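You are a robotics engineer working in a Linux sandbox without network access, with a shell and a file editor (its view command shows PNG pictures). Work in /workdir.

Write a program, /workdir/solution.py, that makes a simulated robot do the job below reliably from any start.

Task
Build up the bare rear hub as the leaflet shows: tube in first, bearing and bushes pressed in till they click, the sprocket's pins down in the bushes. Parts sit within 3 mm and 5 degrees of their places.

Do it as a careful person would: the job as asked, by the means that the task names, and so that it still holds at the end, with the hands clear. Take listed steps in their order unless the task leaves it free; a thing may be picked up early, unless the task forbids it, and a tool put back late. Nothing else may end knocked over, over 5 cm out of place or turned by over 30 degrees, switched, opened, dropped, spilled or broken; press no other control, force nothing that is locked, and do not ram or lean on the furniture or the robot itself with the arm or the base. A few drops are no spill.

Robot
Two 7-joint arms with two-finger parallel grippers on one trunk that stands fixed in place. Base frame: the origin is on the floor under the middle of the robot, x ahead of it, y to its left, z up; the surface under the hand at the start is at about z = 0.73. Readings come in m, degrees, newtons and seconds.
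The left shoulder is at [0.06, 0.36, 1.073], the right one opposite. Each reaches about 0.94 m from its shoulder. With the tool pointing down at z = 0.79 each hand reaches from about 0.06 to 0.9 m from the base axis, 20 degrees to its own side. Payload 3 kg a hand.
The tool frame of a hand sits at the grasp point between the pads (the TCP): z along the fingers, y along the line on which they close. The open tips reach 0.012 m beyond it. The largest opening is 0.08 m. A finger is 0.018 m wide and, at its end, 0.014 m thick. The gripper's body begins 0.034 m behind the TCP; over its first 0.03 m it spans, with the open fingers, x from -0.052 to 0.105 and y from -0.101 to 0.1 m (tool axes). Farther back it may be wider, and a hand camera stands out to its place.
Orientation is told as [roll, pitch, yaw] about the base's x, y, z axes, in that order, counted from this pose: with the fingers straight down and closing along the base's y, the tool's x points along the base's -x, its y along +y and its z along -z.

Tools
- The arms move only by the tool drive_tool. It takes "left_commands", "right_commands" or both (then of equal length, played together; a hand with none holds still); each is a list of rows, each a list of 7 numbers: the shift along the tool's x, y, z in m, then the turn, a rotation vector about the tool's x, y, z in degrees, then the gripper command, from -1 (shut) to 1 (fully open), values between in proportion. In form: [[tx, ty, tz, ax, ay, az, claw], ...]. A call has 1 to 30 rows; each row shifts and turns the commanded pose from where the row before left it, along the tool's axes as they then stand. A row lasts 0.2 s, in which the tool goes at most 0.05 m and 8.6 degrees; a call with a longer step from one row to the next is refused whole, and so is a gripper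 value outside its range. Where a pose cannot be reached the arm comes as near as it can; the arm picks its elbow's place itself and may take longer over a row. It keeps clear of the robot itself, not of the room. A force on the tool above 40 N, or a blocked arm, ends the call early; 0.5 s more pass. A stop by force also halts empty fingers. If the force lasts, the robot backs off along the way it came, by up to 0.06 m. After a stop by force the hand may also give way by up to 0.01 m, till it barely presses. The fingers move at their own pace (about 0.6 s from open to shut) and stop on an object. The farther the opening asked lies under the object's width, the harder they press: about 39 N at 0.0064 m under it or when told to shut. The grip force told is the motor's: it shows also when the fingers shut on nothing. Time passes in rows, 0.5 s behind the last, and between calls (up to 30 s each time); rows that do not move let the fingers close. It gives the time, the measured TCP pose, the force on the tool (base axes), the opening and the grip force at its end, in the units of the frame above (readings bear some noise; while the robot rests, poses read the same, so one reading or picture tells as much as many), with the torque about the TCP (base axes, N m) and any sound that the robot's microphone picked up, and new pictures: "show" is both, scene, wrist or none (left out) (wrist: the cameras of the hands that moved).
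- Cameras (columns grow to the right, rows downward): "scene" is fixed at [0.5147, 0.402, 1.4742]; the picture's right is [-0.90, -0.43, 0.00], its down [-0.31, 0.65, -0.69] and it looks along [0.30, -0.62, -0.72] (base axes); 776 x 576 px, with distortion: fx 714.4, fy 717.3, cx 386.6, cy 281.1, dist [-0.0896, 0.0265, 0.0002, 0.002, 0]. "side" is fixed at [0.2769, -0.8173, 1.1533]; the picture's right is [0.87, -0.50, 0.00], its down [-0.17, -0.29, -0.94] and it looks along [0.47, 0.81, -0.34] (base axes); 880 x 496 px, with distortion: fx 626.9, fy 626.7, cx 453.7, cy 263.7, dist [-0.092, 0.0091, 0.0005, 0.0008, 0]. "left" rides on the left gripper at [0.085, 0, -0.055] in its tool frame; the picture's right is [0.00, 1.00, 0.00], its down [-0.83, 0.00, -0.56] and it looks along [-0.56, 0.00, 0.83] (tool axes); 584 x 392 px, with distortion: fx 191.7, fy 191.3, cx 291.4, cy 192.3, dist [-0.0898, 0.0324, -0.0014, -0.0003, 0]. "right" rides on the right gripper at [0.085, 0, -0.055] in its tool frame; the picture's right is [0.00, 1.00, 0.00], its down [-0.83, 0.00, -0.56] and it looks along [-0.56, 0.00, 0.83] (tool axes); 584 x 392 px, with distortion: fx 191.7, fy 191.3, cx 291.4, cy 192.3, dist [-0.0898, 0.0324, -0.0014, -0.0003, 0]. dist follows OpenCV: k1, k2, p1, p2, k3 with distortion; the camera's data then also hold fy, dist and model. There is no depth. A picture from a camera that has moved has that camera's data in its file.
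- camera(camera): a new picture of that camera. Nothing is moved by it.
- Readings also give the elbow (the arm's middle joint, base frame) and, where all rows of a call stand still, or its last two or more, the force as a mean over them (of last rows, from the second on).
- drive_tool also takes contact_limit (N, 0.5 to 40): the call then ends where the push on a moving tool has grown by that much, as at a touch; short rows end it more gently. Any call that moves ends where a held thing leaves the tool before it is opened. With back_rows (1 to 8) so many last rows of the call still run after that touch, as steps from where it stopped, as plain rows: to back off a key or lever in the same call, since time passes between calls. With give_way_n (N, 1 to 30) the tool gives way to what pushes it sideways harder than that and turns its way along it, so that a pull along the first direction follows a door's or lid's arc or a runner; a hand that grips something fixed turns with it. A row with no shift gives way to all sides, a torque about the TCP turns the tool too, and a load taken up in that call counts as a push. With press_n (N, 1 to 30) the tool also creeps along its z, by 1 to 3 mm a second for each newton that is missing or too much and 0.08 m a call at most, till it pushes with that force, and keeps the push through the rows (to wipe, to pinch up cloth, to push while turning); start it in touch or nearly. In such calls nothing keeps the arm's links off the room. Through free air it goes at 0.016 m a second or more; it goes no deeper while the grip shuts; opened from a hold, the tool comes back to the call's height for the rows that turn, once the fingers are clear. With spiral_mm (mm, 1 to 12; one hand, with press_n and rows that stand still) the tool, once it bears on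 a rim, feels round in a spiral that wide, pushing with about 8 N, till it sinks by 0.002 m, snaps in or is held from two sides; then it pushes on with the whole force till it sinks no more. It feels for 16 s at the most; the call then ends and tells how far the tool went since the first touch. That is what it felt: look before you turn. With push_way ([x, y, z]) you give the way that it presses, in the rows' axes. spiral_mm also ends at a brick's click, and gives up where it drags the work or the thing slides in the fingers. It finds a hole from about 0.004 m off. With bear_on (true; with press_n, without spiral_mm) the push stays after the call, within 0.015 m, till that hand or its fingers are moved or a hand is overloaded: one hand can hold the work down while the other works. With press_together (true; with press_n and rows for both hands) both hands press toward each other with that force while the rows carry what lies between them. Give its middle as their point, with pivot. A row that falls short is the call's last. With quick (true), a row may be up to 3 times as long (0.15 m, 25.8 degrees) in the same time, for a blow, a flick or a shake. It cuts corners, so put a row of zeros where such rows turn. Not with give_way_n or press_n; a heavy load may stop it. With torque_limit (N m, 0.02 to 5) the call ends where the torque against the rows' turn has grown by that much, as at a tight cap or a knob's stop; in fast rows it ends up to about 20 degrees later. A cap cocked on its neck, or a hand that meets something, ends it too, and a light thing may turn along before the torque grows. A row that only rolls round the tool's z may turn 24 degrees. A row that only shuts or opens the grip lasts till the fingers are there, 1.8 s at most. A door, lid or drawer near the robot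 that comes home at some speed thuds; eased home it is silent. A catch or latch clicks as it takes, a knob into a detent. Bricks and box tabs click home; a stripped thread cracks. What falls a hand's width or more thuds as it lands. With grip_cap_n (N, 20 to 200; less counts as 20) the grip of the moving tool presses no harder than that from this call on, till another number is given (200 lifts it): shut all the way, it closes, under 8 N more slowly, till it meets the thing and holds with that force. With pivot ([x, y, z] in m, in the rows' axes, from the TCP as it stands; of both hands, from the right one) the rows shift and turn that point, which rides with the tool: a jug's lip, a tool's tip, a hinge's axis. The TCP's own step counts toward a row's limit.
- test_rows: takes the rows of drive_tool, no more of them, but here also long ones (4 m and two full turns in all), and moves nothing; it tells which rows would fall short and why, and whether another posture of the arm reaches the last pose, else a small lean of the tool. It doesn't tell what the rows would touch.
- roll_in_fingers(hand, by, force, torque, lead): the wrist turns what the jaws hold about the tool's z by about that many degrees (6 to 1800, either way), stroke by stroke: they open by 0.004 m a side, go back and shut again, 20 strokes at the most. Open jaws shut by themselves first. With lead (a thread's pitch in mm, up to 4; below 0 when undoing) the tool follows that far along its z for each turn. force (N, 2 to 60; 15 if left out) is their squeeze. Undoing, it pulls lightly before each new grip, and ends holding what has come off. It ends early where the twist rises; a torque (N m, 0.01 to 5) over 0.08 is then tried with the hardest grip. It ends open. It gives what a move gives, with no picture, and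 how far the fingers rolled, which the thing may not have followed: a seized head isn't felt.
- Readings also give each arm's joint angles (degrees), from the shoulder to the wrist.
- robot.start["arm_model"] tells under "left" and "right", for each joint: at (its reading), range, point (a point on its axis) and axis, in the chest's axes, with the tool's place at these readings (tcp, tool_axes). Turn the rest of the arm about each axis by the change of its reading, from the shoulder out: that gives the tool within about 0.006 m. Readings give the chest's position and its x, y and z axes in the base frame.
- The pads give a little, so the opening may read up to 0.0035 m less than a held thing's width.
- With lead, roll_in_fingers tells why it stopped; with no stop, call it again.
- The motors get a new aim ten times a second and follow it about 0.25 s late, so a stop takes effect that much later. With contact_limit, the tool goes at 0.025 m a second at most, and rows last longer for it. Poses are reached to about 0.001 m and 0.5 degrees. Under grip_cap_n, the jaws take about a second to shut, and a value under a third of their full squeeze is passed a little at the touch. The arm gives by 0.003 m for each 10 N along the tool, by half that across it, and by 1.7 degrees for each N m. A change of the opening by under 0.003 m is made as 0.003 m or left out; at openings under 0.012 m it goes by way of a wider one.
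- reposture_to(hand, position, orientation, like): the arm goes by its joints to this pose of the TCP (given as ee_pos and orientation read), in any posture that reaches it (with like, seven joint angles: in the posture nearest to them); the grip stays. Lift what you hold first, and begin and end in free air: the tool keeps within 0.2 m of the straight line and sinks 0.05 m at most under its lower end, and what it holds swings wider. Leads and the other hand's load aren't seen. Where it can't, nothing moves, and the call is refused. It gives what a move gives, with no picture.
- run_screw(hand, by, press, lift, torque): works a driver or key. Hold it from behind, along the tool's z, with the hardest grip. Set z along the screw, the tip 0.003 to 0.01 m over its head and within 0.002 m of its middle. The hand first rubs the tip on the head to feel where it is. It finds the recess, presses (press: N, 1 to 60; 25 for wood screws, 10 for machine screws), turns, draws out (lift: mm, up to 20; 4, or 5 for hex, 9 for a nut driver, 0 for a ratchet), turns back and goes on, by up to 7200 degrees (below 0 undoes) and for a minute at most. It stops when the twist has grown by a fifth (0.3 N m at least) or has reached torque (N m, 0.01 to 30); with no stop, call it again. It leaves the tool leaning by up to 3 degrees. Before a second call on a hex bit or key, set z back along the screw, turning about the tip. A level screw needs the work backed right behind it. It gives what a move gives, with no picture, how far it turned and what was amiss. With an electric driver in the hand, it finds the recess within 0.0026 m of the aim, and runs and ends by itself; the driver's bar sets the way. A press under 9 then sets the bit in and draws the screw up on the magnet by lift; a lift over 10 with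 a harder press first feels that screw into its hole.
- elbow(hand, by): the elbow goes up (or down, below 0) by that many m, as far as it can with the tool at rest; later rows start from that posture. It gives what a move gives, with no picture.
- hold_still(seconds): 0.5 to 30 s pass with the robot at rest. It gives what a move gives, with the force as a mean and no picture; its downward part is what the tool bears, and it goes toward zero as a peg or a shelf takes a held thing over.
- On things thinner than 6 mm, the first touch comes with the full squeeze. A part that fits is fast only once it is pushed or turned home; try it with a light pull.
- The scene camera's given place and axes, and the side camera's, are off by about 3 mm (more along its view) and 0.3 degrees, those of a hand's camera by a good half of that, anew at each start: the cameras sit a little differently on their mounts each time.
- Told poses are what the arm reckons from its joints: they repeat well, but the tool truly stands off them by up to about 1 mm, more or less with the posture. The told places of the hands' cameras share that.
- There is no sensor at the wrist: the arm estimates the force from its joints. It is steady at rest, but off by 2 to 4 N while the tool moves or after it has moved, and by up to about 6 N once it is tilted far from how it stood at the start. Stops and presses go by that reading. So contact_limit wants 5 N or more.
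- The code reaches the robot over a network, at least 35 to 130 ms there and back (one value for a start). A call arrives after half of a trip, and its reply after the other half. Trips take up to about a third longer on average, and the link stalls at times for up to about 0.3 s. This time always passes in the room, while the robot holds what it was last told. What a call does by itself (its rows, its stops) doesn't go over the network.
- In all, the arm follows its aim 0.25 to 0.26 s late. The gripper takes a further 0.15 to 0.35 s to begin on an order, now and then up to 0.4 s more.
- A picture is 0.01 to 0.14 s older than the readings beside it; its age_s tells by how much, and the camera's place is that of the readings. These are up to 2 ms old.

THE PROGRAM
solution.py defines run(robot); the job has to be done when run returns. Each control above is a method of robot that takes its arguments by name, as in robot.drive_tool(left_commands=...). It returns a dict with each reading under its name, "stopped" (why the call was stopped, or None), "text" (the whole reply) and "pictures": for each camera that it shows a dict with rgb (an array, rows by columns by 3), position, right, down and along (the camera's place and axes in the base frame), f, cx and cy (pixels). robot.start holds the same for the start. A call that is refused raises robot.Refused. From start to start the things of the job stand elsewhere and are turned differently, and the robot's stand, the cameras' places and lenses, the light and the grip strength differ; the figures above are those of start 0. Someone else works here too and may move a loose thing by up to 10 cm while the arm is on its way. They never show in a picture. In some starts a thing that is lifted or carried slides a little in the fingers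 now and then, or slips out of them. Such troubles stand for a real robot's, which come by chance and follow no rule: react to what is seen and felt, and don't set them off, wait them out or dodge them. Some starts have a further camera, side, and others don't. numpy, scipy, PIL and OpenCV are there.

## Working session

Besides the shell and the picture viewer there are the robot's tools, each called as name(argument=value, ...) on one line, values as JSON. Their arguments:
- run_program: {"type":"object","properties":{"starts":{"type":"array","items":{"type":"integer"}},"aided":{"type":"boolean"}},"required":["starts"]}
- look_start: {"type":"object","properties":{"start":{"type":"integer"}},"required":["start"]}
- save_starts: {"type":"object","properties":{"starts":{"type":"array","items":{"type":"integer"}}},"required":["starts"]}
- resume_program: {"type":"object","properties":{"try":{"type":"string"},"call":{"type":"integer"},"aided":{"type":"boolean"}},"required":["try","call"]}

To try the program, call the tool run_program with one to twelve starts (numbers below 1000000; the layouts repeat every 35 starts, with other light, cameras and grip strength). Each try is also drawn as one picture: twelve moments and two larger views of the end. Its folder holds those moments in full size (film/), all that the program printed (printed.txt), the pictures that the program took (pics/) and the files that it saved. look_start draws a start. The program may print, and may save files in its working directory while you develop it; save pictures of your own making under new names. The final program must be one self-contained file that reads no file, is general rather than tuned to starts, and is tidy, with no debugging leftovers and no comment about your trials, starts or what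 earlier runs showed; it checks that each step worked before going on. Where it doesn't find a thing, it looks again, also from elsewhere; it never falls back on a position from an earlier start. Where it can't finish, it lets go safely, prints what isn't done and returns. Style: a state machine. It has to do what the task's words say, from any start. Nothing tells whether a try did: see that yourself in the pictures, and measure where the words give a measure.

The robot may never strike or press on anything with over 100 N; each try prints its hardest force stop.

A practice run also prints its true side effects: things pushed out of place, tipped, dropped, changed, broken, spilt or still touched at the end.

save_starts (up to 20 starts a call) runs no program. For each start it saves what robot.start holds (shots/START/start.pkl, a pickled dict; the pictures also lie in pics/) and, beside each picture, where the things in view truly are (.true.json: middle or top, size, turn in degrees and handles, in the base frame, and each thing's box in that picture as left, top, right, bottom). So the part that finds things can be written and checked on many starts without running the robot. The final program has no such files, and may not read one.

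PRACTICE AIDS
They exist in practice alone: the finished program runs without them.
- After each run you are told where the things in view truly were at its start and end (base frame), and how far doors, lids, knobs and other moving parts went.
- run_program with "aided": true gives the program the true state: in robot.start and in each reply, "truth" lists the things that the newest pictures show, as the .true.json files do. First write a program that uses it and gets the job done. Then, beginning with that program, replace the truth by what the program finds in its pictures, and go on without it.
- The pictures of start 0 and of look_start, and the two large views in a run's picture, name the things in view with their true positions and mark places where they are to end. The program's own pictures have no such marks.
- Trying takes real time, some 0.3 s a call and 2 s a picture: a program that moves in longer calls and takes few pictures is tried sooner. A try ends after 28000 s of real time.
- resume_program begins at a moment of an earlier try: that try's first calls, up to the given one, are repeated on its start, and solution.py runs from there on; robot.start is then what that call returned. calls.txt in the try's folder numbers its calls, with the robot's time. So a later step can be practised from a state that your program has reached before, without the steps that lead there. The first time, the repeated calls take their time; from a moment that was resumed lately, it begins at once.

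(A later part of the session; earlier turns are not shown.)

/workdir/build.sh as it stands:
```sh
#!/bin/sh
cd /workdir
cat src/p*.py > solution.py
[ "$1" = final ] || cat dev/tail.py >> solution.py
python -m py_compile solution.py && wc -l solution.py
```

```bash
cd /workdir && ./build.sh final && python dev/unused.py; cat src/p1_base.py src/p2_shapes.py
```

```text
1709 solution.py
"""Builds up the rear hub as the leaflet shows: tube, bearing, four bushes, sprocket, collar.

Things are found by fitting the contours of their shapes to pictures from the hands' cameras. Each part is taken, held
over its seat, lowered by touch, let go, looked at and, if need be, pressed home. When a step does not work out, the
table is surveyed afresh and the job goes on from what is seen.

Sections: geometry, shapes, vision, the arms, planning, and the job's state machine. Units are m and degrees.
"""
import contextlib
import copy
import itertools
import math
from collections import namedtuple

import cv2
import numpy as np
from scipy.spatial.transform import Rotation

MM = 0.001
TABLE = 0.73
UP = np.array([0.0, 0.0, 1.0])
HANDS = ("left", "right")
FINGERS_DOWN = np.diag([-1.0, 1.0, -1.0])


# ---------------------------------------------------------------------------------------------------------- geometry

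def turn(axis, degrees):
    return Rotation.from_euler(axis, degrees, degrees=True).as_matrix()


def heading(degrees):
    return np.array([math.cos(math.radians(degrees)), math.sin(math.radians(degrees)), 0.0])


def azimuth(vector):
    return math.degrees(math.atan2(vector[1], vector[0]))


def wrapped(angle, period=360.0):
    return (angle + period / 2) % period - period / 2


def norm(vector):
    return float(np.linalg.norm(vector))


class Frame(namedtuple("Frame", "p R")):
    """A rigid placement: origin p and axes R."""

    def to_world(self, points):
        return np.asarray(points) @ self.R.T + self.p

    def to_local(self, points):
        return (np.asarray(points) - self.p) @ self.R

    def __matmul__(self, other):
        return Frame(self.to_world(other.p), self.R @ other.R)

    def inverse(self):
        return Frame(-self.p @ self.R, self.R.T)


class Pose(namedtuple("Pose", "p yaw tilt roll", defaults=[0.0])):
    """A tool pose. The yaw is not wrapped, a positive tilt raises the camera, and without roll the jaws close level."""

    @classmethod
    def of(cls, frame, near_yaw):
        spin, roll, tilt = Rotation.from_matrix(FINGERS_DOWN @ frame.R).as_euler("ZXY", degrees=True)
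        return cls(frame.p, near_yaw + wrapped(-spin - near_yaw), tilt, roll)

    @property
    def frame(self):
        return Frame(self.p, FINGERS_DOWN @ turn("ZXY", [-self.yaw, self.roll, self.tilt]))

    def shifted(self, by):
        return self._replace(p=self.p + by)

    def at_height(self, z):
        return self._replace(p=np.array([self.p[0], self.p[1], z]))

    def towards(self, goal, step, angle):
        """Evenly spaced poses up to the goal, no more than `step` m and `angle` degrees apart."""
        swing = math.hypot(goal.yaw - self.yaw, goal.tilt - self.tilt) + abs(goal.roll - self.roll)
        count = max(1, math.ceil(norm(goal.p - self.p) / step), math.ceil(swing / angle))
        return [Pose(*(a + (b - a) * k / count for a, b in zip(self, goal))) for k in range(1, count + 1)]


class Kinematics:
    """Tells how comfortably one arm reaches tool poses."""

    def __init__(self, start, hand):
        model = start["arm_model"][hand]
        chest = np.array(start["chest position"])
        self.points = np.array(model["point"]) + chest
        self.axes = np.array(model["axis"])
        self.axes /= np.linalg.norm(self.axes, axis=1, keepdims=True)
        self.zero = np.radians(model["at"])
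        self.limits = np.radians(model["range"])
        self.limits[3, 0] = np.radians(30)  # the arm is at its longest before the elbow meets its stop
        self.tool = Frame(np.array(model["tcp"]) + chest, np.array(model["tool_axes"]).T)
        self.shoulder = self.points[0]
        self.sense = 1.0 if hand == "right" else -1.0

    def radial(self, point):
        return azimuth(point - self.shoulder)

    def forward(self, q):
        R, t = np.tile(np.eye(3), (len(q), 1, 1)), np.zeros((len(q), 3))
        points, axes = [], []
        for j in range(7):
            points.append(R @ self.points[j] + t)
            axes.append(R @ self.axes[j])
            R = R @ Rotation.from_rotvec(np.outer(q[:, j] - self.zero[j], self.axes[j])).as_matrix()
            t = points[-1] - R @ self.points[j]
        return R @ self.tool.p + t, R @ self.tool.R, np.stack(points, 1), np.stack(axes, 1)

    def solve(self, poses):
        """Joint angles, joint places and the remaining miss, reached by leaning over from the upright tool."""
        goal = np.array([pose.p for pose in poses])
        yaw, tilt, roll = np.array([pose[1:] for pose in poses], float).T
        radial = np.degrees(np.arctan2(*(goal - self.shoulder).T[1::-1]))
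        q = np.radians(np.tile([0.0, 30.0, 0.0, 110.0, 0.0, 40.0, 0.0], (len(poses), 1)))
        q[:, 0], q[:, 6] = np.radians(self.sense * radial), np.radians(self.sense * (radial - yaw))
        for lean in np.clip(np.arange(-2, 22) / 10, 0, 1):
            wanted = FINGERS_DOWN @ turn("ZXY", np.c_[-yaw, lean * roll, lean * tilt])
            p, R, points, axes = self.forward(q)
            twist = Rotation.from_matrix(wanted @ R.transpose(0, 2, 1)).as_rotvec()
            error = np.concatenate([goal - p, 0.3 * twist], 1)
            J = np.concatenate([np.cross(axes, p[:, None] - points), 0.3 * axes], 2)
            gain = np.linalg.solve(J.transpose(0, 2, 1) @ J + 3e-4 * np.eye(6), error[..., None])
            q = np.clip(q + np.clip((J @ gain)[..., 0], -0.3, 0.3), *self.limits.T)
        return np.degrees(q), points, np.linalg.norm(error, axis=1)


def shifted(x=0.0, y=0.0, z=0.0, R=np.eye(3)):
    return Frame(np.array([x, y, z]) * MM, R)


def nudge(motion):
    """The frame reached by a shift (m) and a rotation vector (rad)."""
    return Frame(motion[:3], cv2.Rodrigues(motion[3:])[0])


# ------------------------------------------------------------------------------------------------------------ shapes

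# Inks tell how brightness and warmth of colour change from inside a contour to outside it.
DARK, LIGHT, WARM, PALE = np.array([1.0, 0.0]), np.array([-1.0, 0.0]), np.array([0.0, -0.8]), np.array([-0.4, -0.8])
SEAL, STEEL = np.array([0.7, -0.4]), np.array([1.0, -1.1])


class Prism:
    """A convex solid, given in mm. Without height it is only a mark on the face that looks along its z."""

    def __init__(self, corners, low, high, ink=None, place=shifted(), spacing=2.5):
        self.recipe = corners, low, high, ink, place, spacing
        self.ink, self.solid = ink, high > low
        lower, upper = (place.to_world(np.c_[corners, np.full(len(corners), z)] * MM) for z in (low, high))
        self.corners, self.axis = np.r_[lower, upper], place.R[:, 2]
        self.middle = self.corners.mean(0)
        self.size = np.linalg.norm(self.corners - self.middle, axis=1).max()
        sides = np.cross(np.roll(lower, -1, 0) - lower, self.axis)
        self.normals = np.r_[sides / np.linalg.norm(sides, axis=1, keepdims=True), [-self.axis, self.axis]]
        self.offsets = (self.normals * np.r_[lower, lower[:1], upper[:1]]).sum(1)
        n, samples = len(corners), []
        for k in range(n):
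            edges = [(upper[k - 1], upper[k], (k - 1) % n, n + 1), (lower[k - 1], lower[k], (k - 1) % n, n),
                     (lower[k], upper[k], (k - 1) % n, k)]
            for a, b, *faces in edges if self.solid else edges[:1]:
                count = max(1, round(norm(b - a) / (spacing * MM)))
                samples += [(a + (b - a) * (j + 0.5) / count, (b - a) / norm(b - a), faces) for j in range(count)]
        self.points, self.tangents, self.faces = (np.array(column) for column in zip(*samples))

    def placed(self, frame):
        corners, low, high, ink, place, spacing = self.recipe
        return Prism(corners, low, high, ink, frame @ place, spacing)

    def outline(self, eye):
        """Which edge points lie on the silhouette."""
        facing = self.normals @ eye > self.offsets
        if self.solid:
            return facing[self.faces[:, 0]] != facing[self.faces[:, 1]]
        return np.full(len(self.points), facing[-1])

    def span(self, origins, directions, margin=0.0):
        """Where lines enter and leave the solid, grown by a margin."""
        room, rate = self.offsets + margin - origins @ self.normals.T, directions @ self.normals.T
        t = room / np.where(abs(rate) < 1e-12, 1e-12, rate)
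        return np.where(rate <= -1e-12, t, -np.inf).max(-1), np.where(rate > -1e-12, t, np.inf).min(-1)

    def hides(self, points, eye, margin):
        enter, leave = self.span(points, eye - points, margin)
        return np.maximum(enter, 0) < np.minimum(leave, 1)


def cylinder(radius, low, high, ink=None, x=0.0, y=0.0, R=np.eye(3)):
    count = 4 * round(4 + radius / 6)
    corners = np.array([heading(360 * k / count)[:2] for k in range(count)]) * radius / math.cos(math.pi / count)
    return Prism(corners, low, high, ink, shifted(x, y, 0, R), max(2.5, radius / 6))


def circle(radius, z, ink, x=0.0, y=0.0):
    """A mark on an upper face, or at height 0 on the underside."""
    return cylinder(radius, z, z, ink, x, y, np.eye(3) if z else turn("x", 180))


def box(xs, ys, zs, ink=None, place=shifted(), spacing=5.0):
    return Prism(np.array([(xs[i], ys[j]) for i, j in ((0, 0), (1, 0), (1, 1), (0, 1))]), *zs, ink, place, spacing)


class Thing(namedtuple("Thing", "kind frame shape")):
    """An object at its place. Its origin is the middle of its underside."""

    @property
    def axis(self):
        return self.frame.R[:, 2]

    @property
    def middle(self):
        return self.frame.p + self.axis * self.kind.height / 2

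    @property
    def corners(self):
        return self.frame.to_world(np.concatenate([prism.corners for prism in self.shape]))

    @property
    def level(self):
        return self.corners[:, 2].min()

    @property
    def standing(self):
        return abs(self.axis[2]) > 0.5

    @property
    def lean(self):
        """The rotation vector by which it is off standing straight or lying level."""
        straight = self.axis * (UP if self.standing else 1 - UP)
        hinge = np.cross(straight, self.axis) / norm(straight)
        return hinge * math.asin(norm(hinge)) / max(norm(hinge), 1e-9)

    @property
    def on_table(self):
        return norm(self.lean) < math.radians(4) and self.level < TABLE + 5 * MM

    def at(self, frame):
        return self._replace(frame=frame)

    def moved(self, by):
        return self.at(Frame(self.frame.p + by, self.frame.R))

    def swung(self, rotation, pivot):
        return self.at(nudge(np.r_[pivot, rotation]) @ self.moved(-pivot).frame)

    def set_on(self, level):
        return self.moved((level - self.level) * UP)

    def straightened(self):
        return self.swung(-self.lean, self.middle)

    def settled(self):
        return self.straightened().set_on(TABLE) if self.on_table else self

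    def hides(self, points, eye, margin=1.0 * MM):
        points, eye = self.frame.to_local(points), self.frame.to_local(eye)
        solids, hidden = [prism for prism in self.shape if prism.solid], np.zeros(len(points), bool)
        rays, middles = points - eye, np.array([prism.middle for prism in solids]) - eye
        misses = (middles ** 2).sum(1) - (rays @ middles.T) ** 2 / (rays ** 2).sum(1, keepdims=True)
        for prism in itertools.compress(solids, (misses < [(prism.size + 2 * margin) ** 2 for prism in solids]).any(0)):
            hidden |= prism.hides(points, eye, margin)
        return hidden

    def contours(self, eye):
        """Points, tangents, outward directions and inks of the contours that the eye sees, in the thing's axes."""
        eye, found = self.frame.to_local(eye), []
        for prism in self.shape:
            if prism.ink is not None:
                shown = prism.outline(eye)
                points = prism.points[shown]
                found.append(np.c_[points, prism.tangents[shown], points - prism.middle,
                                   np.tile(prism.ink, (len(points), 1))])
        found = np.concatenate(found)
        for prism in self.shape:
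            if prism.solid:  # a warm outline is lost not only behind the thing, but also in front of it
                enter, leave = prism.span(found[:, :3], eye - found[:, :3], -0.2 * MM)
                enter = np.where((found[:, 9:] == WARM).all(1), enter, np.maximum(enter, 0))
                found = found[enter >= np.minimum(leave, 1)]
        return np.split(found, [3, 6, 9], axis=1)


class Kind:
    """A sort of object: its size, its shape as seen on the table and on the hub, and the ways it can rest."""

    def __init__(self, name, radius, height, shape, turns=(0,), rolls=(), flips=False, on_hub=None):
        self.name, self.radius, self.height = name, radius * MM, height * MM
        self.shape, self.on_hub = shape, on_hub or shape
        self.turned, self.flips, self.slender = len(turns) > 1, flips, height >= 2 * radius
        self.rests = [shifted(R=turn("z", yaw)) for yaw in turns]
        self.rests += [shifted(z=height, R=turn("x", 180))] * flips
        self.rests += [shifted(z=radius, R=turn("z", yaw) @ turn("y", 90)) @ shifted(z=-height / 2) for yaw in rolls]

    def at(self, frame):
        return Thing(self, frame, self.shape)

    def centred(self, middle, R):
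        shape = self.on_hub if middle[2] > TABLE + 50 * MM else self.shape
        return Thing(self, Frame(middle - R[:, 2] * self.height / 2, R), shape)

    def attitudes(self):
        """Evenly spread ways in which it may lie when it has fallen on something."""
        step, most = (12, 48) if self.turned else (18, 180 if self.flips else 90)
        return [turn("yz", [tilt, yaw]) for tilt in range(0, most + 1, step) for yaw in
                np.linspace(0, 360, max(1, round(360 / step * math.sin(math.radians(tilt)))), endpoint=False)]


BOLT_CIRCLE = [40 * heading(90 * k)[:2] for k in range(4)]
QUARTER = range(-40, 50, 10)
HUB = Kind("hub", 74, 88, [
    cylinder(74, 8, 11, PALE), cylinder(74.1, 47, 49.5, PALE), cylinder(64, 0, 60.4), cylinder(21, 60, 87.4),
    circle(16.45, 87.4, DARK), *(circle(11.9, 60.4, DARK, *spot) for spot in BOLT_CIRCLE)], QUARTER)
BOLT_HEAD = np.array([7.5 * heading(45 + 60 * k)[:2] for k in range(6)])
SPROCKET = Kind("sprocket", 67, 38, [
    cylinder(50, 16, 22), cylinder(67, 22, 28), cylinder(27.5, 28, 38), circle(27.5, 38, LIGHT), circle(21.6, 38, DARK),
    *(prism for spot in BOLT_CIRCLE for prism in (
        cylinder(4.6, 0, 16, None, *spot), cylinder(6.5, 28, 33.2, None, *spot),
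        Prism(BOLT_HEAD, 33.2, 33.2, LIGHT, shifted(*spot))))], range(0, 180, 10))
TUBE_MOUTHS = [circle(6.1, z, 2 * DARK) for z in (42, 0)]
TUBE = Kind("tube", 8.5, 42, [cylinder(8.1, 0, 42, STEEL), *TUBE_MOUTHS], rolls=range(0, 180, 15),
            on_hub=[cylinder(8.1, 0, 42, DARK), *TUBE_MOUTHS])
BEARING = Kind("bearing", 16, 10, [
    cylinder(16, 0, 10), circle(16.15, 10, PALE), circle(13.2, 10, SEAL), circle(9.05, 10, -SEAL),
    circle(5.8, 10, DARK)])
BUSH = Kind("bush", 12, 28, [
    cylinder(11.85, 0.9, 27.4, DARK),
    *(circle(r, z, ink) for r, ink in ((7.25, LIGHT), (5.05, DARK)) for z in (0, 28))], rolls=range(0, 180, 15))
COLLAR = Kind("collar", 12, 24, [
    cylinder(5.7, 0, 8.3, WARM), cylinder(11.8, 8.3, 24, WARM), circle(3.65, 24, DARK), circle(3.65, 0, DARK)],
    rolls=range(0, 360, 20), flips=True)
BLOCK = Kind("block", 35, 14, [box((-25, 25), (-25, 25), (0, 14), WARM), circle(6.5, 14, DARK)], QUARTER)
LEAFLET = Kind("leaflet", 210, 265, [
    box((0, 300), (-210, 210), (-2, 0), PALE, shifted(R=turn("y", -62)), 12), box((100, 195), (-210, 210), (0, 150))],
    range(-8, 9, 2))


def hand_shape(gap):
    """Fingers and palm in the tool frame."""
    half, shape = gap / 2 / MM, [box((-20, 20), (-100, 100), (-45, -34)), box((-26, 26), (-100, 100), (-110, -45))]
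    for side in (turn("z", 0), turn("z", 180)):
        shape += [box((-9, 9), (half, half + 15), (-8, 12), None, shifted(R=side), 4),
                  box((-9.5, 9.5), (half + 3, half + 21), (-16, -8), None, shifted(R=side)),
                  box((-10, 10), (half + 6, half + 29), (-34, -16), None, shifted(R=side))]
    return shape


HAND_BACK = [box((72, 110), (-14, 14), (-86, -49)), box((30, 80), (-8, 8), (-100, -72)),
             box((-53, -26), (-16, 16), (-85, -47)), box((-48, 48), (-48, 48), (-270, -110), spacing=20)]


class Grip(namedtuple("Grip", "width level reversible")):
    """How a part is taken: its width, the fingertips' height over its underside, and whether its ends are alike."""


GRIPS = {TUBE: Grip(17 * MM, 24 * MM, True), BEARING: Grip(32 * MM, 5 * MM, True), BUSH: Grip(24 * MM, 13 * MM, True),
         SPROCKET: Grip(56 * MM, 29.5 * MM, False), COLLAR: Grip(24 * MM, 11.5 * MM, False),
         HUB: Grip(42 * MM, 70 * MM, False)}


class Seat(namedtuple("Seat", "kind place depth entry pressed")):
    """A part's place in the hub's axes, its depth there and the depth from which it stays in, and if it clicks."""


SEATS = [Seat(TUBE, shifted(z=39), 42 * MM, 9 * MM, False),
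         Seat(BEARING, shifted(z=81), 7 * MM, 1.8 * MM, True),
         *(Seat(BUSH, shifted(*spot, 40), 21 * MM, 6 * MM, True) for spot in BOLT_CIRCLE),
         Seat(SPROCKET, shifted(z=52), 16 * MM, 8 * MM, False),
         Seat(COLLAR, shifted(z=83), 8 * MM, 3.5 * MM, False)]
```

```bash
cd /workdir && cat src/p3_vision.py src/p4_arm.py
```

```text
# ------------------------------------------------------------------------------------------------------------ vision

CAMERA_MOUNT = shifted(85, 0, -55, turn("y", -34.2) @ turn("z", 90))


class View:
    """One picture from a hand's camera, with the hand and its load as they stood in it."""

    def __init__(self, picture, mount_error, gap):
        axes = np.array([picture["right"], picture["down"], picture["along"]]).T
        told = Frame(np.array(picture["position"]), Rotation.from_matrix(axes).as_matrix())
        self.frame, self.tool = told @ mount_error, told @ CAMERA_MOUNT.inverse()
        self.blockers = [Thing(None, self.tool, hand_shape(gap))]
        self.focal = np.array([picture["f"], picture.get("fy", picture["f"])])
        self.centre = np.array([picture["cx"], picture["cy"]])
        self.distortion = picture.get("dist", np.zeros(5))
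        self.size = np.array(picture["rgb"].shape[1::-1])
        rgb = cv2.GaussianBlur(picture["rgb"].astype(np.float32), (0, 0), 0.8) + 8
        self.light = rgb.mean(2) - 8
        self.light -= np.percentile(self.light, 0.2) / 2
        hue = np.log(rgb[..., 0] / rgb[..., 2])
        blueness = float(np.percentile(hue, 88)) - hue
        rgb /= np.median(rgb[blueness >= min(0.24, np.percentile(blueness, 98))], axis=0)
        tones = np.dstack([rgb.mean(2), rgb[..., 0] - rgb[..., 2]])
        filled = np.maximum((0.3 - blueness) / 0.12, (0.75 - tones[..., 0]) / 0.15)
        self.classes = np.clip(np.dstack([filled, 2 * tones[..., 0] - 2, np.ones_like(filled)]), 0, 1)
        self.classes[round(0.85 * len(rgb)):] = 0  # the palm
        self.slopes = np.dstack([cv2.Sobel(tones, -1, *order, scale=1 / 8) for order in ((1, 0), (0, 1))])

    def block(self, load):
        self.blockers.append(load)
        outline = cv2.convexHull(self.project(load.corners).astype(np.int32))
        cv2.fillConvexPoly(self.classes, outline, 0)

    def turned_by(self, slip):
        view = copy.copy(self)
        view.frame = self.frame @ slip
        return view

    def pixels(self, local):
        xy = local[..., :2] / np.maximum(local[..., 2:], 1e-3)
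        r2 = np.minimum((xy ** 2).sum(-1, keepdims=True), 9)
        k1, k2, p1, p2, k3 = self.distortion
        gain = 1 + r2 * (k1 + r2 * (k2 + r2 * k3)) + 2 * (p2 * xy[..., :1] + p1 * xy[..., 1:])
        return (xy * gain + r2 * (p2, p1)) * self.focal + self.centre

    def project(self, points):
        return self.pixels(self.frame.to_local(points))

    def shade(self, middle, radius):
        """The mean brightness along a level circle."""
        uv = self.project(middle + radius * np.array([[heading(angle) for angle in range(0, 360, 30)]]))
        return cv2.remap(self.light, uv.astype(np.float32), None, cv2.INTER_LINEAR, None, cv2.BORDER_REPLICATE).mean()

    def sees(self, points, others=()):
        uv = self.project(points)
        seen = ((uv > 2) & (uv < self.size - 3)).all(1)
        for other in (*self.blockers, *others):
            seen[seen] = ~other.hides(points[seen], self.frame.p)
        return seen

    def contours(self, thing, others=()):
        """A thing's visible contour points in its own axes, with their pixels, picture normals and inks."""
        contours = thing.contours(self.frame.p)
        seen = self.sees(thing.frame.to_world(contours[0]), others)
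        points, tangents, outward, inks = (column[seen] for column in contours)
        uv, along, out = (self.project(thing.frame.to_world(points + 1e-3 * way)) for way in (0, tangents, outward))
        normals = (along - uv)[:, ::-1] * (1, -1)
        normals *= np.sign((normals * (out - uv)).sum(1, keepdims=True))
        return points, uv, normals / (np.linalg.norm(normals, axis=1, keepdims=True) + 1e-12), inks

    def response(self, uv, normals, inks, quality=cv2.INTER_LINEAR):
        """How strongly the picture shows each expected edge at several pixels per contour point."""
        slopes = cv2.remap(self.slopes, uv.astype(np.float32), None, quality)
        weights = (normals[:, :, None] * inks[:, None, :]).reshape(-1, 4, 1).astype(np.float32)
        return (slopes @ weights)[..., 0]

    def edges(self, thing, reach, others=()):
        """Contour points with the edges found within `reach` pixels of them."""
        points, uv, normals, inks = self.contours(thing, others)
        if not len(points):
            return points, uv, normals, np.zeros(0, bool)
        steps = np.arange(-reach - 0.25, reach + 0.3, 0.25)
        profile = self.response(uv[:, None] + normals[:, None] * steps[:, None], normals, inks, cv2.INTER_CUBIC)
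        before, here, after = profile[:, :-2], profile[:, 1:-1], profile[:, 2:]
        peaks = here * ((here > before) & (here >= after)) * np.exp(-0.5 * (steps[1:-1] / reach) ** 2)
        best = np.arange(len(uv)), peaks.argmax(1)
        bend = np.maximum(2 * here[best] - before[best] - after[best], 1e-6)
        distance = steps[1:-1][best[1]] + 0.125 * np.clip((after[best] - before[best]) / bend, -1, 1)
        return points, uv + normals * distance[:, None], normals, peaks[best] > 0.025


Match = namedtuple("Match", "thing quality mount")
SURE, LIKELY = 0.45, 0.3


def slack(shift, tilt=0.0, yaw=0.0):
    """How far a pose may be off along and about three axes, from mm and degrees."""
    return np.r_[np.multiply(shift, MM) * np.ones(3), np.radians(np.r_[np.multiply(tilt, np.ones(2)), yaw])]


def resting(thing, height=1.0):
    """The slack of a thing that rests on the table or on other things."""
    if not thing.on_table:
        return slack((20, 20, 3), 4, 20 if thing.kind.turned else 4)
    return slack((20, 20, height), 0, 20 if thing.kind.turned or not thing.standing else 0)


def fit(thing, views, freedom, others=(), axes=np.eye(3), mount=np.zeros(6), reaches=(3, 2, 1.5, 1.2)):
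    """Moves a thing, and if given slack the camera on its mount, till its contours lie on the pictures' edges."""
    pivot, scale = Frame(thing.middle, axes), np.r_[freedom, mount]
    free, state = np.eye(12)[scale > 0], np.zeros(12)

    def placed(x):
        return pivot @ nudge(x[:6] * freedom) @ pivot.inverse() @ thing.frame

    def misses(x):
        frame, slip = placed(x), nudge(x[6:] * mount)
        return np.concatenate([
            ((view.pixels(((view.frame @ slip).inverse() @ frame).to_world(points)) - uv) * normals).sum(1)[found]
            for view, (points, uv, normals, found) in zip(views, edges)])

    for reach in reaches:
        slip = nudge(state[6:] * mount)
        edges = [view.turned_by(slip).edges(thing.at(placed(state)), reach, others) for view in views]
        miss = misses(state)
        J = np.array([misses(state + 0.01 * unit) - miss for unit in free]).T / 0.01
        step = np.zeros(len(free))
        for _ in range(4):
            weighted = J.T / (1 + ((miss + J @ step) / (0.4 * reach)) ** 2)
            step = -np.linalg.solve(weighted @ J + 2 * np.eye(len(free)), weighted @ miss + 2 * free @ state)
        state += step @ free
    expected = sum(len(found) for *_, found in edges)
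    quality = np.exp(-misses(state) ** 2).sum() / (expected + 8)
    return Match(thing.at(placed(state)), float(quality), nudge(state[6:] * mount))


def lattice(step, *reaches):
    """Evenly spaced offsets that reach so far along each axis."""
    lines = [np.arange(-round(reach / step), round(reach / step) + 1) * step for reach in reaches]
    return np.stack(np.meshgrid(*lines), -1).reshape(-1, 3)


def scan(thing, views, offsets, others=()):
    """Tries a thing at many offsets. Gives the best agreement with the pictures and the thing at that place."""
    total, count = np.zeros(len(offsets)), 8
    for view in views:
        points, uv, normals, inks = view.contours(thing, others)
        if len(points):
            world = thing.frame.to_world(points)
            rates = (view.project(world[:, None] + MM * np.eye(3)) - uv[:, None]) / MM
            total += np.tanh(view.response(uv[:, None] + offsets @ rates, normals, inks) / 0.1).sum(0)
            count += len(points)
    best = total.argmax()
    return total[best] / count, thing.moved(offsets[best])


def ranked(scores):
    return [thing for _, thing in sorted(scores, key=lambda score: -score[0])]


def best_of(matches):
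    return max(matches, key=lambda match: match.quality, default=Match(None, 0.0, None))


def recognise(things, views, radius, others=(), height=2.0):
    """The best match among several guesses of what is at a place, and how it rests."""
    offsets, ranks = lattice(max(2 * MM, radius / 10), radius, radius, 0), {}
    for thing in ranked(scan(thing, views, offsets, others) for thing in things):
        ranks.setdefault((thing.kind, round(thing.axis[2])), []).append(thing)
    return best_of(fit(thing, views, resting(thing, height), others)
                   for rank in ranks.values() for thing in rank[:3 if len(ranks) == 1 else 1])


def latest_quality(thing, views, others, least):
    """How well a thing fits the latest view that shows a given number of its contour points, if any does."""
    telling = [view for view in views if len(view.contours(thing, others)[0]) > least]
    return fit(thing, telling[-1:], slack(0.5), others).quality if telling else 1.0


def find_stray(kind, views, places, others):
    """Looks for a part whose middle is at one of the places, however it lies."""
    blocks = np.unique(np.floor(places / (30 * MM)), axis=0, return_inverse=True)[1].ravel()
    groups, matches = [places[blocks == k] for k in np.unique(blocks)], []
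    for attitudes in ([rest.R for rest in kind.rests], kind.attitudes()):
        found = ranked(scan(kind.centred(group.mean(0), R), views, group - group.mean(0))
                       for group in groups for R in attitudes)
        for thing in found[:10]:
            thing = fit(thing, views, slack(5, 10, 10), others, reaches=(4, 3, 2)).thing
            spun = [thing.swung(thing.axis * math.radians(spin), thing.middle)
                    for spin in range(0, 180, 6 if kind.turned else 180)]
            thing = ranked(scan(option, views, np.zeros((1, 3)), others) for option in spun)[0]
            matches.append(fit(thing, views, slack(5, 10, 10), others))
        if best_of(matches).quality > 0.65:
            break
    return best_of(matches)


def find_in_fingers(held, view, others):
    """A load anew: where it was unless the picture clearly tells that it has slid or swung between the pads."""
    axes, spin = view.tool.R, 3 * held.kind.turned

    def refit(thing):
        return fit(thing, [view], slack((4, 0.5, 4), (0, 8), spin), others, axes, reaches=(7, 5, 3, 2, 1.5, 1.2))

    steady, slid = fit(held, [view], slack(0.3, 0, spin / 10), others, axes), refit(held)
    strained = norm(view.project(steady.thing.middle) - view.project(held.middle)) > 1.0
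    match = slid if slid.quality > steady.quality * (1.0 if strained else 1.4) else steady._replace(thing=held)
    if match.quality > LIKELY:
        return match
    offsets = lattice(1.5 * MM, 12 * MM, 0, 15 * MM) @ axes.T
    pads = view.tool.to_world(6 * MM * UP)
    swings = [held.swung(axes[:, 1] * math.radians(angle), pads) for angle in range(-64, 65, 8)]
    far = best_of(refit(thing) for thing in ranked(scan(thing, [view], offsets) for thing in swings)[:5])
    return far if far.quality > 1.4 * match.quality else match


def guesses(kinds, spot, yaw=0.0):
    return [kind.at(Frame(spot, turn("z", yaw)) @ rest) for kind in kinds for rest in kind.rests]


class Grid:
    """A grid over the working area, seen from above."""

    def __init__(self, step):
        self.step, self.low = step, np.array([0.3, -0.65])
        self.cells = np.stack(np.meshgrid(np.arange(0.3, 1.15, step), np.arange(-0.65, 0.65, step), indexing="ij"), -1)

    def index(self, points):
        cells = np.clip(np.rint((points[..., :2] - self.low) / self.step), 0, np.array(self.cells.shape[:2]) - 1)
        return tuple(np.moveaxis(cells.astype(int), -1, 0))

    def classes(self, views, z):
        """How far the views agree that a cell at this height is not blue table, and that it is bright."""
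        points = np.dstack([self.cells, np.full(self.cells.shape[:2], z)])
        total = sum(cv2.remap(view.classes, view.project(points).astype(np.float32), None, cv2.INTER_LINEAR)
                    for view in views)
        return np.moveaxis((total[..., :2] + (1e-6, 0)) / (total[..., 2:] + 1e-6), -1, 0)

    def mean(self, layer, region, size):
        """The mean of a layer over a region round every cell."""
        line = np.arange(-round(size / self.step), round(size / self.step) + 1) * self.step
        kernel = region(*np.meshgrid(line, line, indexing="ij")).astype(float)
        return cv2.filter2D(layer, -1, kernel / kernel.sum())

    def blobs(self, filled, inner, outer):
        """High where a filled disc stands out from a mostly empty ring."""
        disc = self.mean(filled, lambda x, y: np.hypot(x, y) <= inner, inner)
        ring = self.mean(filled, lambda x, y: abs(np.hypot(x, y) - outer) <= 5 * MM, outer + 5 * MM)
        return disc - ring

    def peaks(self, score, least, apart, z=TABLE):
        score, spots = score.copy(), []
        while score.max() > least and len(spots) < 40:
            spot = self.cells[np.unravel_index(score.argmax(), score.shape)]
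            score[np.linalg.norm(self.cells - spot, axis=-1) < apart] = least
            spots.append(np.r_[spot, z])
        return spots


FINE_GRID = Grid(2 * MM)


def find_leaflet(views):
    """The leaflet's foot is a bright strip with bare table before it and beyond its ends."""
    grid, scores, yaws = Grid(5 * MM), [], range(-84, 85, 6)
    filled, bright = grid.classes(views, TABLE)
    for yaw in yaws:
        def strip(layer, across, along, c=heading(yaw)[0], s=heading(yaw)[1]):
            return grid.mean(layer, lambda x, y: (across[0] < x * c + y * s) & (x * c + y * s < across[1])
                             & (along[0] <= abs(y * c - x * s)) & (abs(y * c - x * s) < along[1]), 0.27)
        scores.append(strip(filled * (1 + bright) / 2, (0, 0.05), (0, 0.21)) - strip(filled, (-0.025, 0), (0, 0.21))
                      - 0.7 * strip(filled, (-0.01, 0.015), (0.225, 0.26)))
    scores = np.array(scores)
    return best_of(recognise(guesses([LEAFLET], spot, yaws[scores.argmax(0)[grid.index(spot)]]), views, 30 * MM)
                   for spot in grid.peaks(scores.max(0), max(0.1, scores.max() - 0.15), 0.1)[:3])


def find_large(kind, views, others, yaw=0.0):
    grid = Grid(4 * MM)
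    filled = grid.classes(views, TABLE + 0.6 * kind.height)[0]
    spots = grid.peaks(grid.blobs(filled, 0.75 * kind.radius, kind.radius + 15 * MM), 0.15, kind.radius)
    return [recognise(guesses([kind], spot, yaw), views, 0.4 * kind.radius, others) for spot in spots[:8]
            if not any(covers(other, spot) for other in others)]


def covers(thing, spot):
    return bool(thing.hides(np.array([spot]), spot + UP)[0])


def find_table(views, hub, others):
    """The table's top as a mask of the fine grid: the hull of the blue surface round the hub, and of what is on it."""
    grid = FINE_GRID
    blue = (grid.classes(views, TABLE)[0] < 0.4).astype(np.uint8)
    labels = cv2.connectedComponents(cv2.morphologyEx(blue, cv2.MORPH_OPEN, np.ones((7, 7))))[1]
    near = labels[(np.linalg.norm(grid.cells - hub.frame.p[:2], axis=-1) < 0.17) & (labels > 0)]
    table = blue * (labels == np.bincount(near, minlength=1).argmax())
    for thing in (hub, *others):
        table[grid.index(thing.corners)] = 1
    return cv2.fillConvexPoly(table, cv2.convexHull(cv2.findNonZero(table)), 1)


def find_small(kinds, views, table, others=()):
    grid, matches = FINE_GRID, []
    filled = grid.classes(views, TABLE + 10 * MM)[0] * cv2.dilate(table, np.ones((3, 3)))
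    for spot in grid.peaks(grid.blobs(filled, 10 * MM, 28 * MM) * cv2.erode(table, np.ones((7, 7))), 0.15, 22 * MM):
        if not any(covers(other, spot) for other in others):
            near = sorted(views, key=lambda view: norm(view.frame.p - spot))[:4]
            matches.append(recognise(guesses(kinds, spot), near, 12 * MM, others))
    return matches


def find_bare_spots(views, table):
    """Places with plenty of bare table round them, the handiest for both arms first."""
    grid = FINE_GRID
    room = cv2.distanceTransform((grid.classes(views, TABLE)[0] < 0.5) * table, cv2.DIST_L2, 5) * grid.step
    score = np.minimum(room, 0.08) - 0.15 * np.linalg.norm(grid.cells - (0.64, 0.0), axis=-1)
    return grid.peaks(np.where(room > 0.035, score, -1), -0.5, 0.04)


# ---------------------------------------------------------------------------------------------------------- the arms

class Setback(Exception):
    """A step did not work out; the job takes a fresh look and goes on from there."""


class Arm:
    """Moves one arm along poses and keeps track of where it is and what it holds."""

    def __init__(self, robot, name):
        self.robot, self.name = robot, name
        self.kinematics = Kinematics(robot.start, name)
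        self.mount_error, self.calibrated = shifted(), False
        self.offset = np.zeros(3)
        self.load, self.clicked = None, False
        self.read(robot.start)
        self.opening, self.command = self.gap, self.tool
        self.pose = Pose.of(self.tool, self.kinematics.radial(self.tool.p) - self.kinematics.sense * self.joints[6])

    def read(self, reply):
        angles = reply[self.name + "_orientation"]
        self.measured = Frame(np.array(reply[self.name + "_ee_pos"]),
                              Rotation.from_euler("xyz", angles, degrees=True).as_matrix() @ FINGERS_DOWN)
        self.gap = reply[self.name + "_finger_gap"]
        self.joints = np.array(reply[self.name + "_joint angles"])
        sounds = [line for line in reply["text"].splitlines() if "heard" in line]
        self.clicked |= any("snap" in line or "click" in line for line in sounds)

    @property
    def tool(self):
        """The tool's frame, reckoned like the places that its camera gives."""
        return Frame(self.measured.p + self.offset, self.measured.R)

    @property
    def held(self):
        return self.load.at(self.tool @ self.load.frame)

    def drive(self, poses, **options):
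        """Plays one row for each pose. Tells whether the rows ran to their end."""
        claw = float(np.clip(self.opening / 0.04 - 1, -1, 1))
        for first in range(0, len(poses), 30):
            batch = poses[first:first + 30]
            frames = [self.command, *(pose.frame for pose in batch)]
            steps = (before.inverse() @ after for before, after in zip(frames, frames[1:]))
            rows = [[*p.tolist(), *Rotation.from_matrix(R).as_rotvec(degrees=True).tolist(), claw] for p, R in steps]
            reply = self.robot.drive_tool(**{self.name + "_commands": rows}, **options)
            self.pose, self.command = batch[-1], frames[-1]
            self.read(reply)
            if reply["stopped"] or norm(self.tool.p - self.command.p) > 1.5 * MM:
                self.adopt_reading()
            if self.load and self.gap < GRIPS[self.load.kind].width - 5 * MM:
                kind, self.load = self.load.kind, None
                raise Setback(f"the {kind.name} slipped out of the fingers")
            if reply["stopped"]:
                return False
        return True

    def adopt_reading(self):
        self.pose, self.command = Pose.of(self.tool, self.pose.yaw), self.tool

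    def follow(self, *goals, step=35 * MM):
        """Goes through free air from goal to goal and comes to rest at the last."""
        for remaining in (goals, goals[-1:], goals[-1:]):
            poses = [self.pose]
            for goal in remaining:
                if goal is remaining[-1] or norm(np.r_[(goal.p - poses[-1].p) / MM, goal.yaw - poses[-1].yaw]) > 2:
                    poses += poses[-1].towards(goal, step, 7.5)
            if not self.drive(poses[1:] + poses[-1:]):
                raise Setback(f"the {self.name} arm was stopped on its way")
            if norm(self.tool.p - goals[-1].p) < 4 * MM:
                return
        raise Setback(f"the {self.name} arm fell short of its goal")

    def straighten(self):
        """Brings the elbow back over the arm, from where it wanders on long ways."""
        joints = self.kinematics.solve([self.pose])[0][0]
        if abs(joints - self.joints).max() < (20 if self.pose.p[2] > 1.0 else 35):
            return
        if self.pose.p[2] > 1.0:
            angles = Rotation.from_matrix(self.command.R @ FINGERS_DOWN).as_euler("xyz", degrees=True)
            self.read(self.robot.reposture_to(hand=self.name, position=(self.command.p - self.offset).tolist(),
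                                              orientation=angles.tolist(), like=joints.tolist()))
        else:
            self.read(self.robot.elbow(hand=self.name, by=0.1))
        self.adopt_reading()

    def rise(self, z):
        if self.pose.p[2] < z:
            self.follow(self.pose.at_height(z), step=15 * MM)

    def feel(self, goal, step=1 * MM, limit=8):
        """Moves gently to the goal. Tells whether it got there without a touch."""
        return self.drive(self.pose.towards(goal, step, 2), contact_limit=limit)

    def push(self, force, lean=0.0, rows=8, **options):
        """Presses down. Leaning toward the shoulder makes up for the arm's giving way outward."""
        way = -UP - math.tan(math.radians(lean)) * heading(self.kinematics.radial(self.pose.p))
        self.drive([self.pose] * rows, press_n=force, push_way=(way @ self.command.R / norm(way)).tolist(), **options)

    def set_fingers(self, opening):
        opening = min(opening, 0.08)
        if opening != self.opening:
            self.opening = opening
            self.drive([self.pose])

    def look(self):
        picture = self.robot.camera(camera=self.name)["pictures"][self.name]
        view = View(picture, self.mount_error, self.gap)
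        change = view.tool.p - self.tool.p
        self.offset = self.offset + change
        self.pose, self.command = self.pose.shifted(change), Frame(self.command.p + change, self.command.R)
        return view
```

```bash
cd /workdir && cat src/p5_plan.py
```

```text
# ---------------------------------------------------------------------------------------------------------- planning

TRAVEL = TABLE + 0.15
CLEARANCE = 1.5 * MM
FINGER_ROOMS = (12 * MM, 7 * MM, 4 * MM)
RELEASE_ROOM = 4 * MM
SHOVE, DRAW = 30 * MM, 40 * MM
TILTS = range(-50, 71, 5)

Choice = namedtuple("Choice", "cost pose")
Stroke = namedtuple("Stroke", "cost arm start way")


def cheapest(options):
    return min(filter(None, options), key=lambda option: option.cost, default=None)


def hand_points(*gaps):
    shape = HAND_BACK + [prism for gap in gaps for prism in hand_shape(gap)]
    points = np.concatenate([np.r_[prism.corners, prism.points] for prism in shape])
    coarseness = np.where(points[:, 2:] > -35 * MM, 2 * MM, 10 * MM)
    return points[np.unique(np.c_[np.floor(points / coarseness), coarseness], axis=0, return_index=True)[1]]


def fingertip(tilt):
    """The lowest edge of the fingers in the tool frame."""
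    return np.array([-9 * np.clip(tilt / 5, -1, 1), 0, 12]) * MM


class Terrain:
    """The height of the table, its things and the unknown beside it, widened by a narrow and a wide safety margin."""

    def __init__(self, things, table, mishaps):
        self.grid, self.mishaps = Grid(1.5 * MM), mishaps
        known = cv2.resize(cv2.dilate(table, np.ones((19, 19))), self.grid.cells.shape[1::-1])
        height = np.where(known, TABLE, TABLE + 32 * MM)
        for thing in things:
            for prism in (prism for prism in thing.shape if prism.solid):
                corners = thing.frame.to_world(prism.corners)
                ends = self.grid.index(np.array([corners.min(0), corners.max(0)]))
                window = tuple(slice(first, last + 1) for first, last in ends)
                floor = np.dstack([self.grid.cells[window], np.zeros_like(height[window])])
                enter, leave = prism.span(thing.frame.to_local(floor), UP @ thing.frame.R)
                height[window] = np.maximum(height[window], np.where(enter < leave, leave, 0))
        self.bare, self.narrow, self.wide = (
            cv2.dilate(height, cv2.getStructuringElement(cv2.MORPH_ELLIPSE, (size, size))) for size in (1, 3, 13))

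    def overlap(self, poses, points):
        """How far each pose has to rise for the points to clear the narrow and the wide terrain."""
        result = []
        for pose in poses:
            world = pose.frame.to_world(points)
            cells = self.grid.index(world)
            result.append([(layer[cells] - world[:, 2]).max() + CLEARANCE for layer in (self.narrow, self.wide)])
        return np.array(result).reshape(-1, 2).T

    def strain(self, arm, poses):
        """How awkward the poses are for the arm; infinite where it cannot take them."""
        q, joints, miss = arm.kinematics.solve(poses)
        low, high = np.degrees(arm.kinematics.limits.T)
        to_limit = np.minimum(q - low, high - q).min(1)
        stretch = np.linalg.norm(joints[:, 4] - joints[:, 0], axis=1)
        wrist = joints[:, 4, None] + 0.08 * np.r_[np.eye(3), -np.eye(3)]
        wrist_clear = (wrist[..., 2] > self.wide[self.grid.index(wrist)]).all(1)
        strain = (np.clip(stretch - 0.68, 0, None) / 0.008 + np.clip(20 - to_limit, 0, None) / 4
                  + np.clip(20 - abs(q[:, 5]), 0, None) / 4 + (q[:, 4] / 60) ** 2 + abs(q[:, 6] + 160) / 200)
        return np.where((miss < 0.5 * MM) & (to_limit > 5) & (stretch < 0.715) & wrist_clear, strain, np.inf)

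    def ill_repute(self, pose):
        """The price of a pose like those at which a grasp went wrong."""
        count = sum(norm(pose.p - other.p) < 20 * MM and abs(wrapped(pose.yaw - other.yaw)) < 40
                    and abs(pose.tilt - other.tilt) < 12 for other in self.mishaps)
        return 20 * count if count < 2 else np.inf

    def rate(self, arm, poses, points, most_rise, rise_cost=0.0):
        """Raises poses clear of the terrain, at most by a given height, and prices them."""
        narrow, wide = self.overlap(poses, points)
        rise = np.clip(narrow, 0, None)
        poses = [pose.shifted(up * UP) for pose, up in zip(poses, rise)]
        cost = (rise * rise_cost + np.clip((wide - rise) / (2 * MM), 0, 4)
                + [((pose.tilt - 15) ** 2 + pose.roll ** 2) / 144 + self.ill_repute(pose) for pose in poses])
        usable = np.flatnonzero(rise <= most_rise)
        if not len(usable):
            return []
        strain = self.strain(arm, [poses[k] for k in usable] + [poses[k].at_height(TRAVEL) for k in usable])
        cost = cost[usable] + strain.reshape(2, -1).max(0)
        return sorted((Choice(c, poses[k]) for c, k in zip(cost, usable) if c < np.inf), key=lambda c: c.cost)

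    def resting_places(self, centre, radius):
        """Where near a place the middle of a small part can be: a little above the terrain."""
        points = np.r_[centre[:2], TABLE + 60 * MM] + lattice(2.5 * MM, radius, radius, 57 * MM)
        cells, z = self.grid.index(points), points[:, 2]
        near = np.linalg.norm((points - centre)[:, :2], axis=1) <= radius
        return points[near & (z > self.bare[cells] + 2 * MM) & (z < self.wide[cells] + 24 * MM)]

    def passable(self, arm, poses):
        points = hand_points(arm.gap)
        if arm.load:
            points = np.r_[points, arm.load.corners]
        return (self.overlap(poses, points)[1] < -4 * MM).all() and np.isfinite(self.strain(arm, poses)).all()


def yaws(arm, point, base=0.0, period=15.0):
    """The yaws base + k * period that lie within the wrist's range at a point."""
    radial, sense = arm.kinematics.radial(point), arm.kinematics.sense
    options = base % period + period * np.arange(-360 // period, 360 // period + 1)
    return [float(yaw) for yaw in options if -110 < sense * (yaw - radial) < 215]


def upright_tilt(load):
    """The tilt at which a load, given in the tool frame, stands upright."""
    return math.degrees(math.atan2(load.axis[0], -load.axis[2]))


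def in_hand(thing, pose):
    """A thing in the tool frame; if its ends are alike, with the end nearer to the palm as its top."""
    load = thing.at(pose.inverse() @ thing.frame)
    if GRIPS[thing.kind].reversible and load.axis[2] > 0:
        load = load.at(load.frame @ Frame(thing.kind.height * UP, turn("x", 180)))
    return load


def clamped(thing, tool):
    """A thing as the shut pads hold it: midway between them and square to them."""
    across = tool.R[:, 1]
    thing = thing.moved(-across * tool.to_local(thing.middle)[1])
    return thing.swung(np.cross(across, thing.axis) * (across @ thing.axis), thing.middle)


def grasp_pose(thing, yaw, tilt):
    """Where the tool takes a thing at a given yaw and tilt."""
    pose = Pose(np.zeros(3), yaw, tilt)
    if not thing.standing:
        return pose.shifted(thing.middle + pose.frame.R @ in_hand(thing, pose.frame).axis * 0.3 * thing.kind.height)
    grip = GRIPS[thing.kind]
    level = grip.level - thing.kind.height / 2 if grip.reversible or thing.axis[2] > 0 else -4 * MM
    pose = pose.shifted((level - pose.frame.to_world(fingertip(tilt))[2]) * UP)
    return Pose.of(nudge(np.r_[thing.middle, thing.lean]) @ pose.frame, yaw)


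def grasp_yaws(arm, thing, step):
    """The jaws close between the sprocket's bolts, and across the axis of a part that lies on its side."""
    if thing.kind is SPROCKET:
        return yaws(arm, thing.middle, azimuth(thing.straightened().frame.R[:, 0]) + 45, 90)
    if thing.standing:
        return yaws(arm, thing.middle, period=step)
    return yaws(arm, thing.middle, azimuth(thing.axis), 180)


def plan_picks(arm, thing, terrain, room):
    """The best pick for each way of holding a thing, with so much room between it and each open finger."""
    width, level, _ = GRIPS[thing.kind]
    poses = [grasp_pose(thing, yaw, tilt) for yaw in grasp_yaws(arm, thing, 15 if room == FINGER_ROOMS[0] else 5)
             for tilt in TILTS if -30 <= tilt <= 45]
    most_rise = max(2 * MM, thing.kind.height - level - 6 * MM) if thing.standing else 19 * MM - thing.kind.radius
    best = {}
    for choice in terrain.rate(arm, poses, hand_points(width + 2 * room, width + room), most_rise, 500):
        best.setdefault(round(upright_tilt(in_hand(thing, choice.pose.frame)) / 5), choice)
    return list(best.values())


def pose_bringing(point, goal, yaw, tilt):
    """The pose that brings a point of the tool frame to a goal."""
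    pose = Pose(np.zeros(3), yaw, tilt)
    return pose.shifted(goal - pose.frame.to_world(point))


def plan_insertion(arm, load, hub, seat, terrain):
    """The best pose for letting go of a load in its seat, if there is one."""
    goal, tilt, width = hub.frame @ seat.place, upright_tilt(load), GRIPS[load.kind].width
    if not TILTS[0] <= tilt <= TILTS[-1]:
        return None
    if load.kind.turned:
        spin = azimuth(Pose(goal.p, 0, tilt).frame.R @ load.frame.R[:, 0])
        options = yaws(arm, goal.p, azimuth(goal.R[:, 0]) - spin, 90)
    else:
        options = yaws(arm, goal.p)
    poses = [pose_bringing(load.frame.p, goal.p, yaw, tilt) for yaw in options]
    choices = terrain.rate(arm, poses, hand_points(width, width + 2 * RELEASE_ROOM), seat.depth - seat.entry, 400)
    return cheapest(choices)


def plan_press(arm, top, terrain):
    """The best pose for pressing on a point with the tips of the shut fingers."""
    poses = [pose_bringing(fingertip(tilt), top, yaw, tilt)
             for yaw in yaws(arm, top, arm.pose.yaw) for tilt in range(0, 41, 5)]
    choices = terrain.rate(arm, poses, hand_points(0.0), 0.0)
    return min(choices, key=lambda choice: choice.cost + abs(choice.pose.yaw - arm.pose.yaw) / 60, default=None)


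def plan_shove(arm, part, terrain):
    """The best stroke of the shut fingers that rights a leaning part, or pushes a part into the open."""
    lean = part.axis * (1 - UP) * np.sign(part.axis[2]) * (part.standing and part.kind.slender)
    top = part.corners[:, 2].max()
    level = top - 8 * MM if norm(lean) > 0.2 else part.level + 2 * MM
    room = cv2.distanceTransform((terrain.bare < part.level + 4 * MM).astype(np.uint8), cv2.DIST_L2, 5)
    hand, stages, strokes = hand_points(0.0), np.linspace(0, SHOVE, 4)[:, None], []
    for tilt, side in itertools.product((0, 15, 30), (0, 90, 180, 270)):
        R = Pose(np.zeros(3), 0.0, tilt).frame.R
        forward, heights = heading(side) @ R, hand @ R[2]
        front = (hand[heights < heights.min() + top - level] @ forward).max()
        poses = []
        for yaw in yaws(arm, part.middle):
            way = heading(yaw + side)
            behind = part.middle - way * (((part.middle - part.corners) @ way).max() + front + 5 * MM)
            poses.append(Pose(behind, yaw, tilt).at_height(level - heights.min()))
        swept = (hand[:, None] + stages * forward).reshape(-1, 3)
        for cost, pose in terrain.rate(arm, poses, swept, top - level - 5 * MM):
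            way = heading(pose.yaw + side)
            openness = room[terrain.grid.index(part.middle + stages * way)]
            if norm(lean) > 0.2 or openness[-1] >= min(openness[0], 40 * MM / terrain.grid.step):
                strokes.append(Stroke(cost + 200 * lean @ way - openness.sum(), arm, pose, way))
    ends = [stroke.start.shifted(SHOVE * stroke.way) for stroke in strokes]
    return cheapest(itertools.compress(strokes, np.isfinite(terrain.strain(arm, ends)))) if strokes else None


def plan_draws(arms, handle, terrain, around):
    """The best stroke for each direction in which the hub can be drawn over bare table by a handle on its axis."""
    picks = [(arm, pick) for arm in arms for pick in plan_picks(arm, handle, terrain, FINGER_ROOMS[1])]
    rim = handle.middle + (HUB.radius + 4 * MM) * np.array([[heading(angle)] for angle in range(0, 360, 5)])
    stages, strokes = np.linspace(DRAW / 4, DRAW, 4)[:, None], []
    for way in map(heading, range(0, 360, 30)):
        if (around.narrow[around.grid.index(rim + stages * way)] <= TABLE).all():
            strokes.append(cheapest(Stroke(cost, arm, pose, way) for arm, (cost, pose) in picks
                                    if around.rate(arm, [pose.shifted(DRAW * way)], hand_points(0.08), 0.0)))
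    return filter(None, strokes)


def plan_setting_down(arm, load, spot, terrain):
    """The best pose for leaving a load on the table: upright if it can be, else on its side."""
    width, choices = GRIPS[load.kind].width, []
    points = hand_points(width, width + 2 * FINGER_ROOMS[0])
    upright = upright_tilt(load)
    for tilt in [upright, *TILTS]:
        lean = abs(wrapped(tilt - upright))
        lies = 60 < lean < 105 and load.kind.slender
        if -45 < tilt < 66 and (lean < 12 * (not load.kind.turned) + 0.1 or lies):
            poses = [pose_bringing(load.frame.p, spot, yaw, tilt) for yaw in yaws(arm, spot, period=30)]
            sink = poses[0].frame.to_world(load.corners)[:, 2].min() - spot[2]
            extra = 40 + abs(lean - 90) if lies else lean
            choices += [Choice(cost + extra, pose) for cost, pose in
                        terrain.rate(arm, [pose.shifted(-sink * UP) for pose in poses], points, 10 * MM, 3000)[:1]]
    return cheapest(choices)


def viewpoint(target, yaw, tilt, angle, z=TRAVEL):
    """The pose at height z from which the camera sees the target at an angle inward from the fingers' direction."""
    tool = Pose(np.array([0, 0, z]), yaw, tilt).frame
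    eye, ray = tool.to_world(CAMERA_MOUNT.p), tool.R @ turn("y", -angle) @ UP
    return Pose(target - eye - ray * (target[2] - eye[2]) / ray[2] + tool.p, yaw, tilt)


def plan_views(arm, target, terrain, slants, count):
    """Viewpoints that see a target at given angles to the vertical: the handiest one, and others far apart."""
    poses = [viewpoint(target, yaw, tilt, tilt + slant, z) for yaw in yaws(arm, target, arm.pose.yaw, 30)
             for tilt in (0, 15, 30) for slant in slants for z in (TRAVEL, TRAVEL + 0.06) if 8 <= tilt + slant <= 45]
    choices = terrain.rate(arm, poses, hand_points(0.08), 0.0)
    if not choices:
        return []
    spots = [min(choices, key=lambda c: c.cost + abs(c.pose.yaw - arm.pose.yaw) / 30 + 50 * c.pose.p[2]).pose]

    def distance(pose):
        a = pose.frame @ CAMERA_MOUNT
        return min(norm(a.p - b.p) + 0.1 * norm(a.R - b.R) for b in (spot.frame @ CAMERA_MOUNT for spot in spots))

    while len(spots) < min(count, len(choices)):
        spots.append(max((choice.pose for choice in choices), key=distance))
    return spots[:1] + sorted(spots[1:], key=lambda pose: pose.yaw)


def plan_route(arm, goal, terrain):
    """Waypoints to above a goal: up and across, if need be higher or drawn back toward the shoulder."""
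    ends = [pose.at_height(max(pose.p[2], TRAVEL)) for pose in (arm.pose, goal)]
    for back, up in sorted(itertools.product((0.0, 0.06, 0.14), (0.0, 0.04, 0.1)), key=sum):
        detour = [pose.shifted(up * UP - back * heading(arm.kinematics.radial(pose.p))) for pose in ends]
        legs = zip([ends[0], *detour], [*detour, ends[1]])
        poses = [pose for a, b in legs for pose in a.towards(b, 0.02, 8) if pose is not a]
        clear = [pose for pose in poses
                 if all(norm(pose.p - end.p) + abs(pose.yaw - end.yaw) * MM > 12 * MM for end in ends)]
        if not clear or terrain.passable(arm, clear):
            return [ends[0], *detour, ends[1]]
    return None
```

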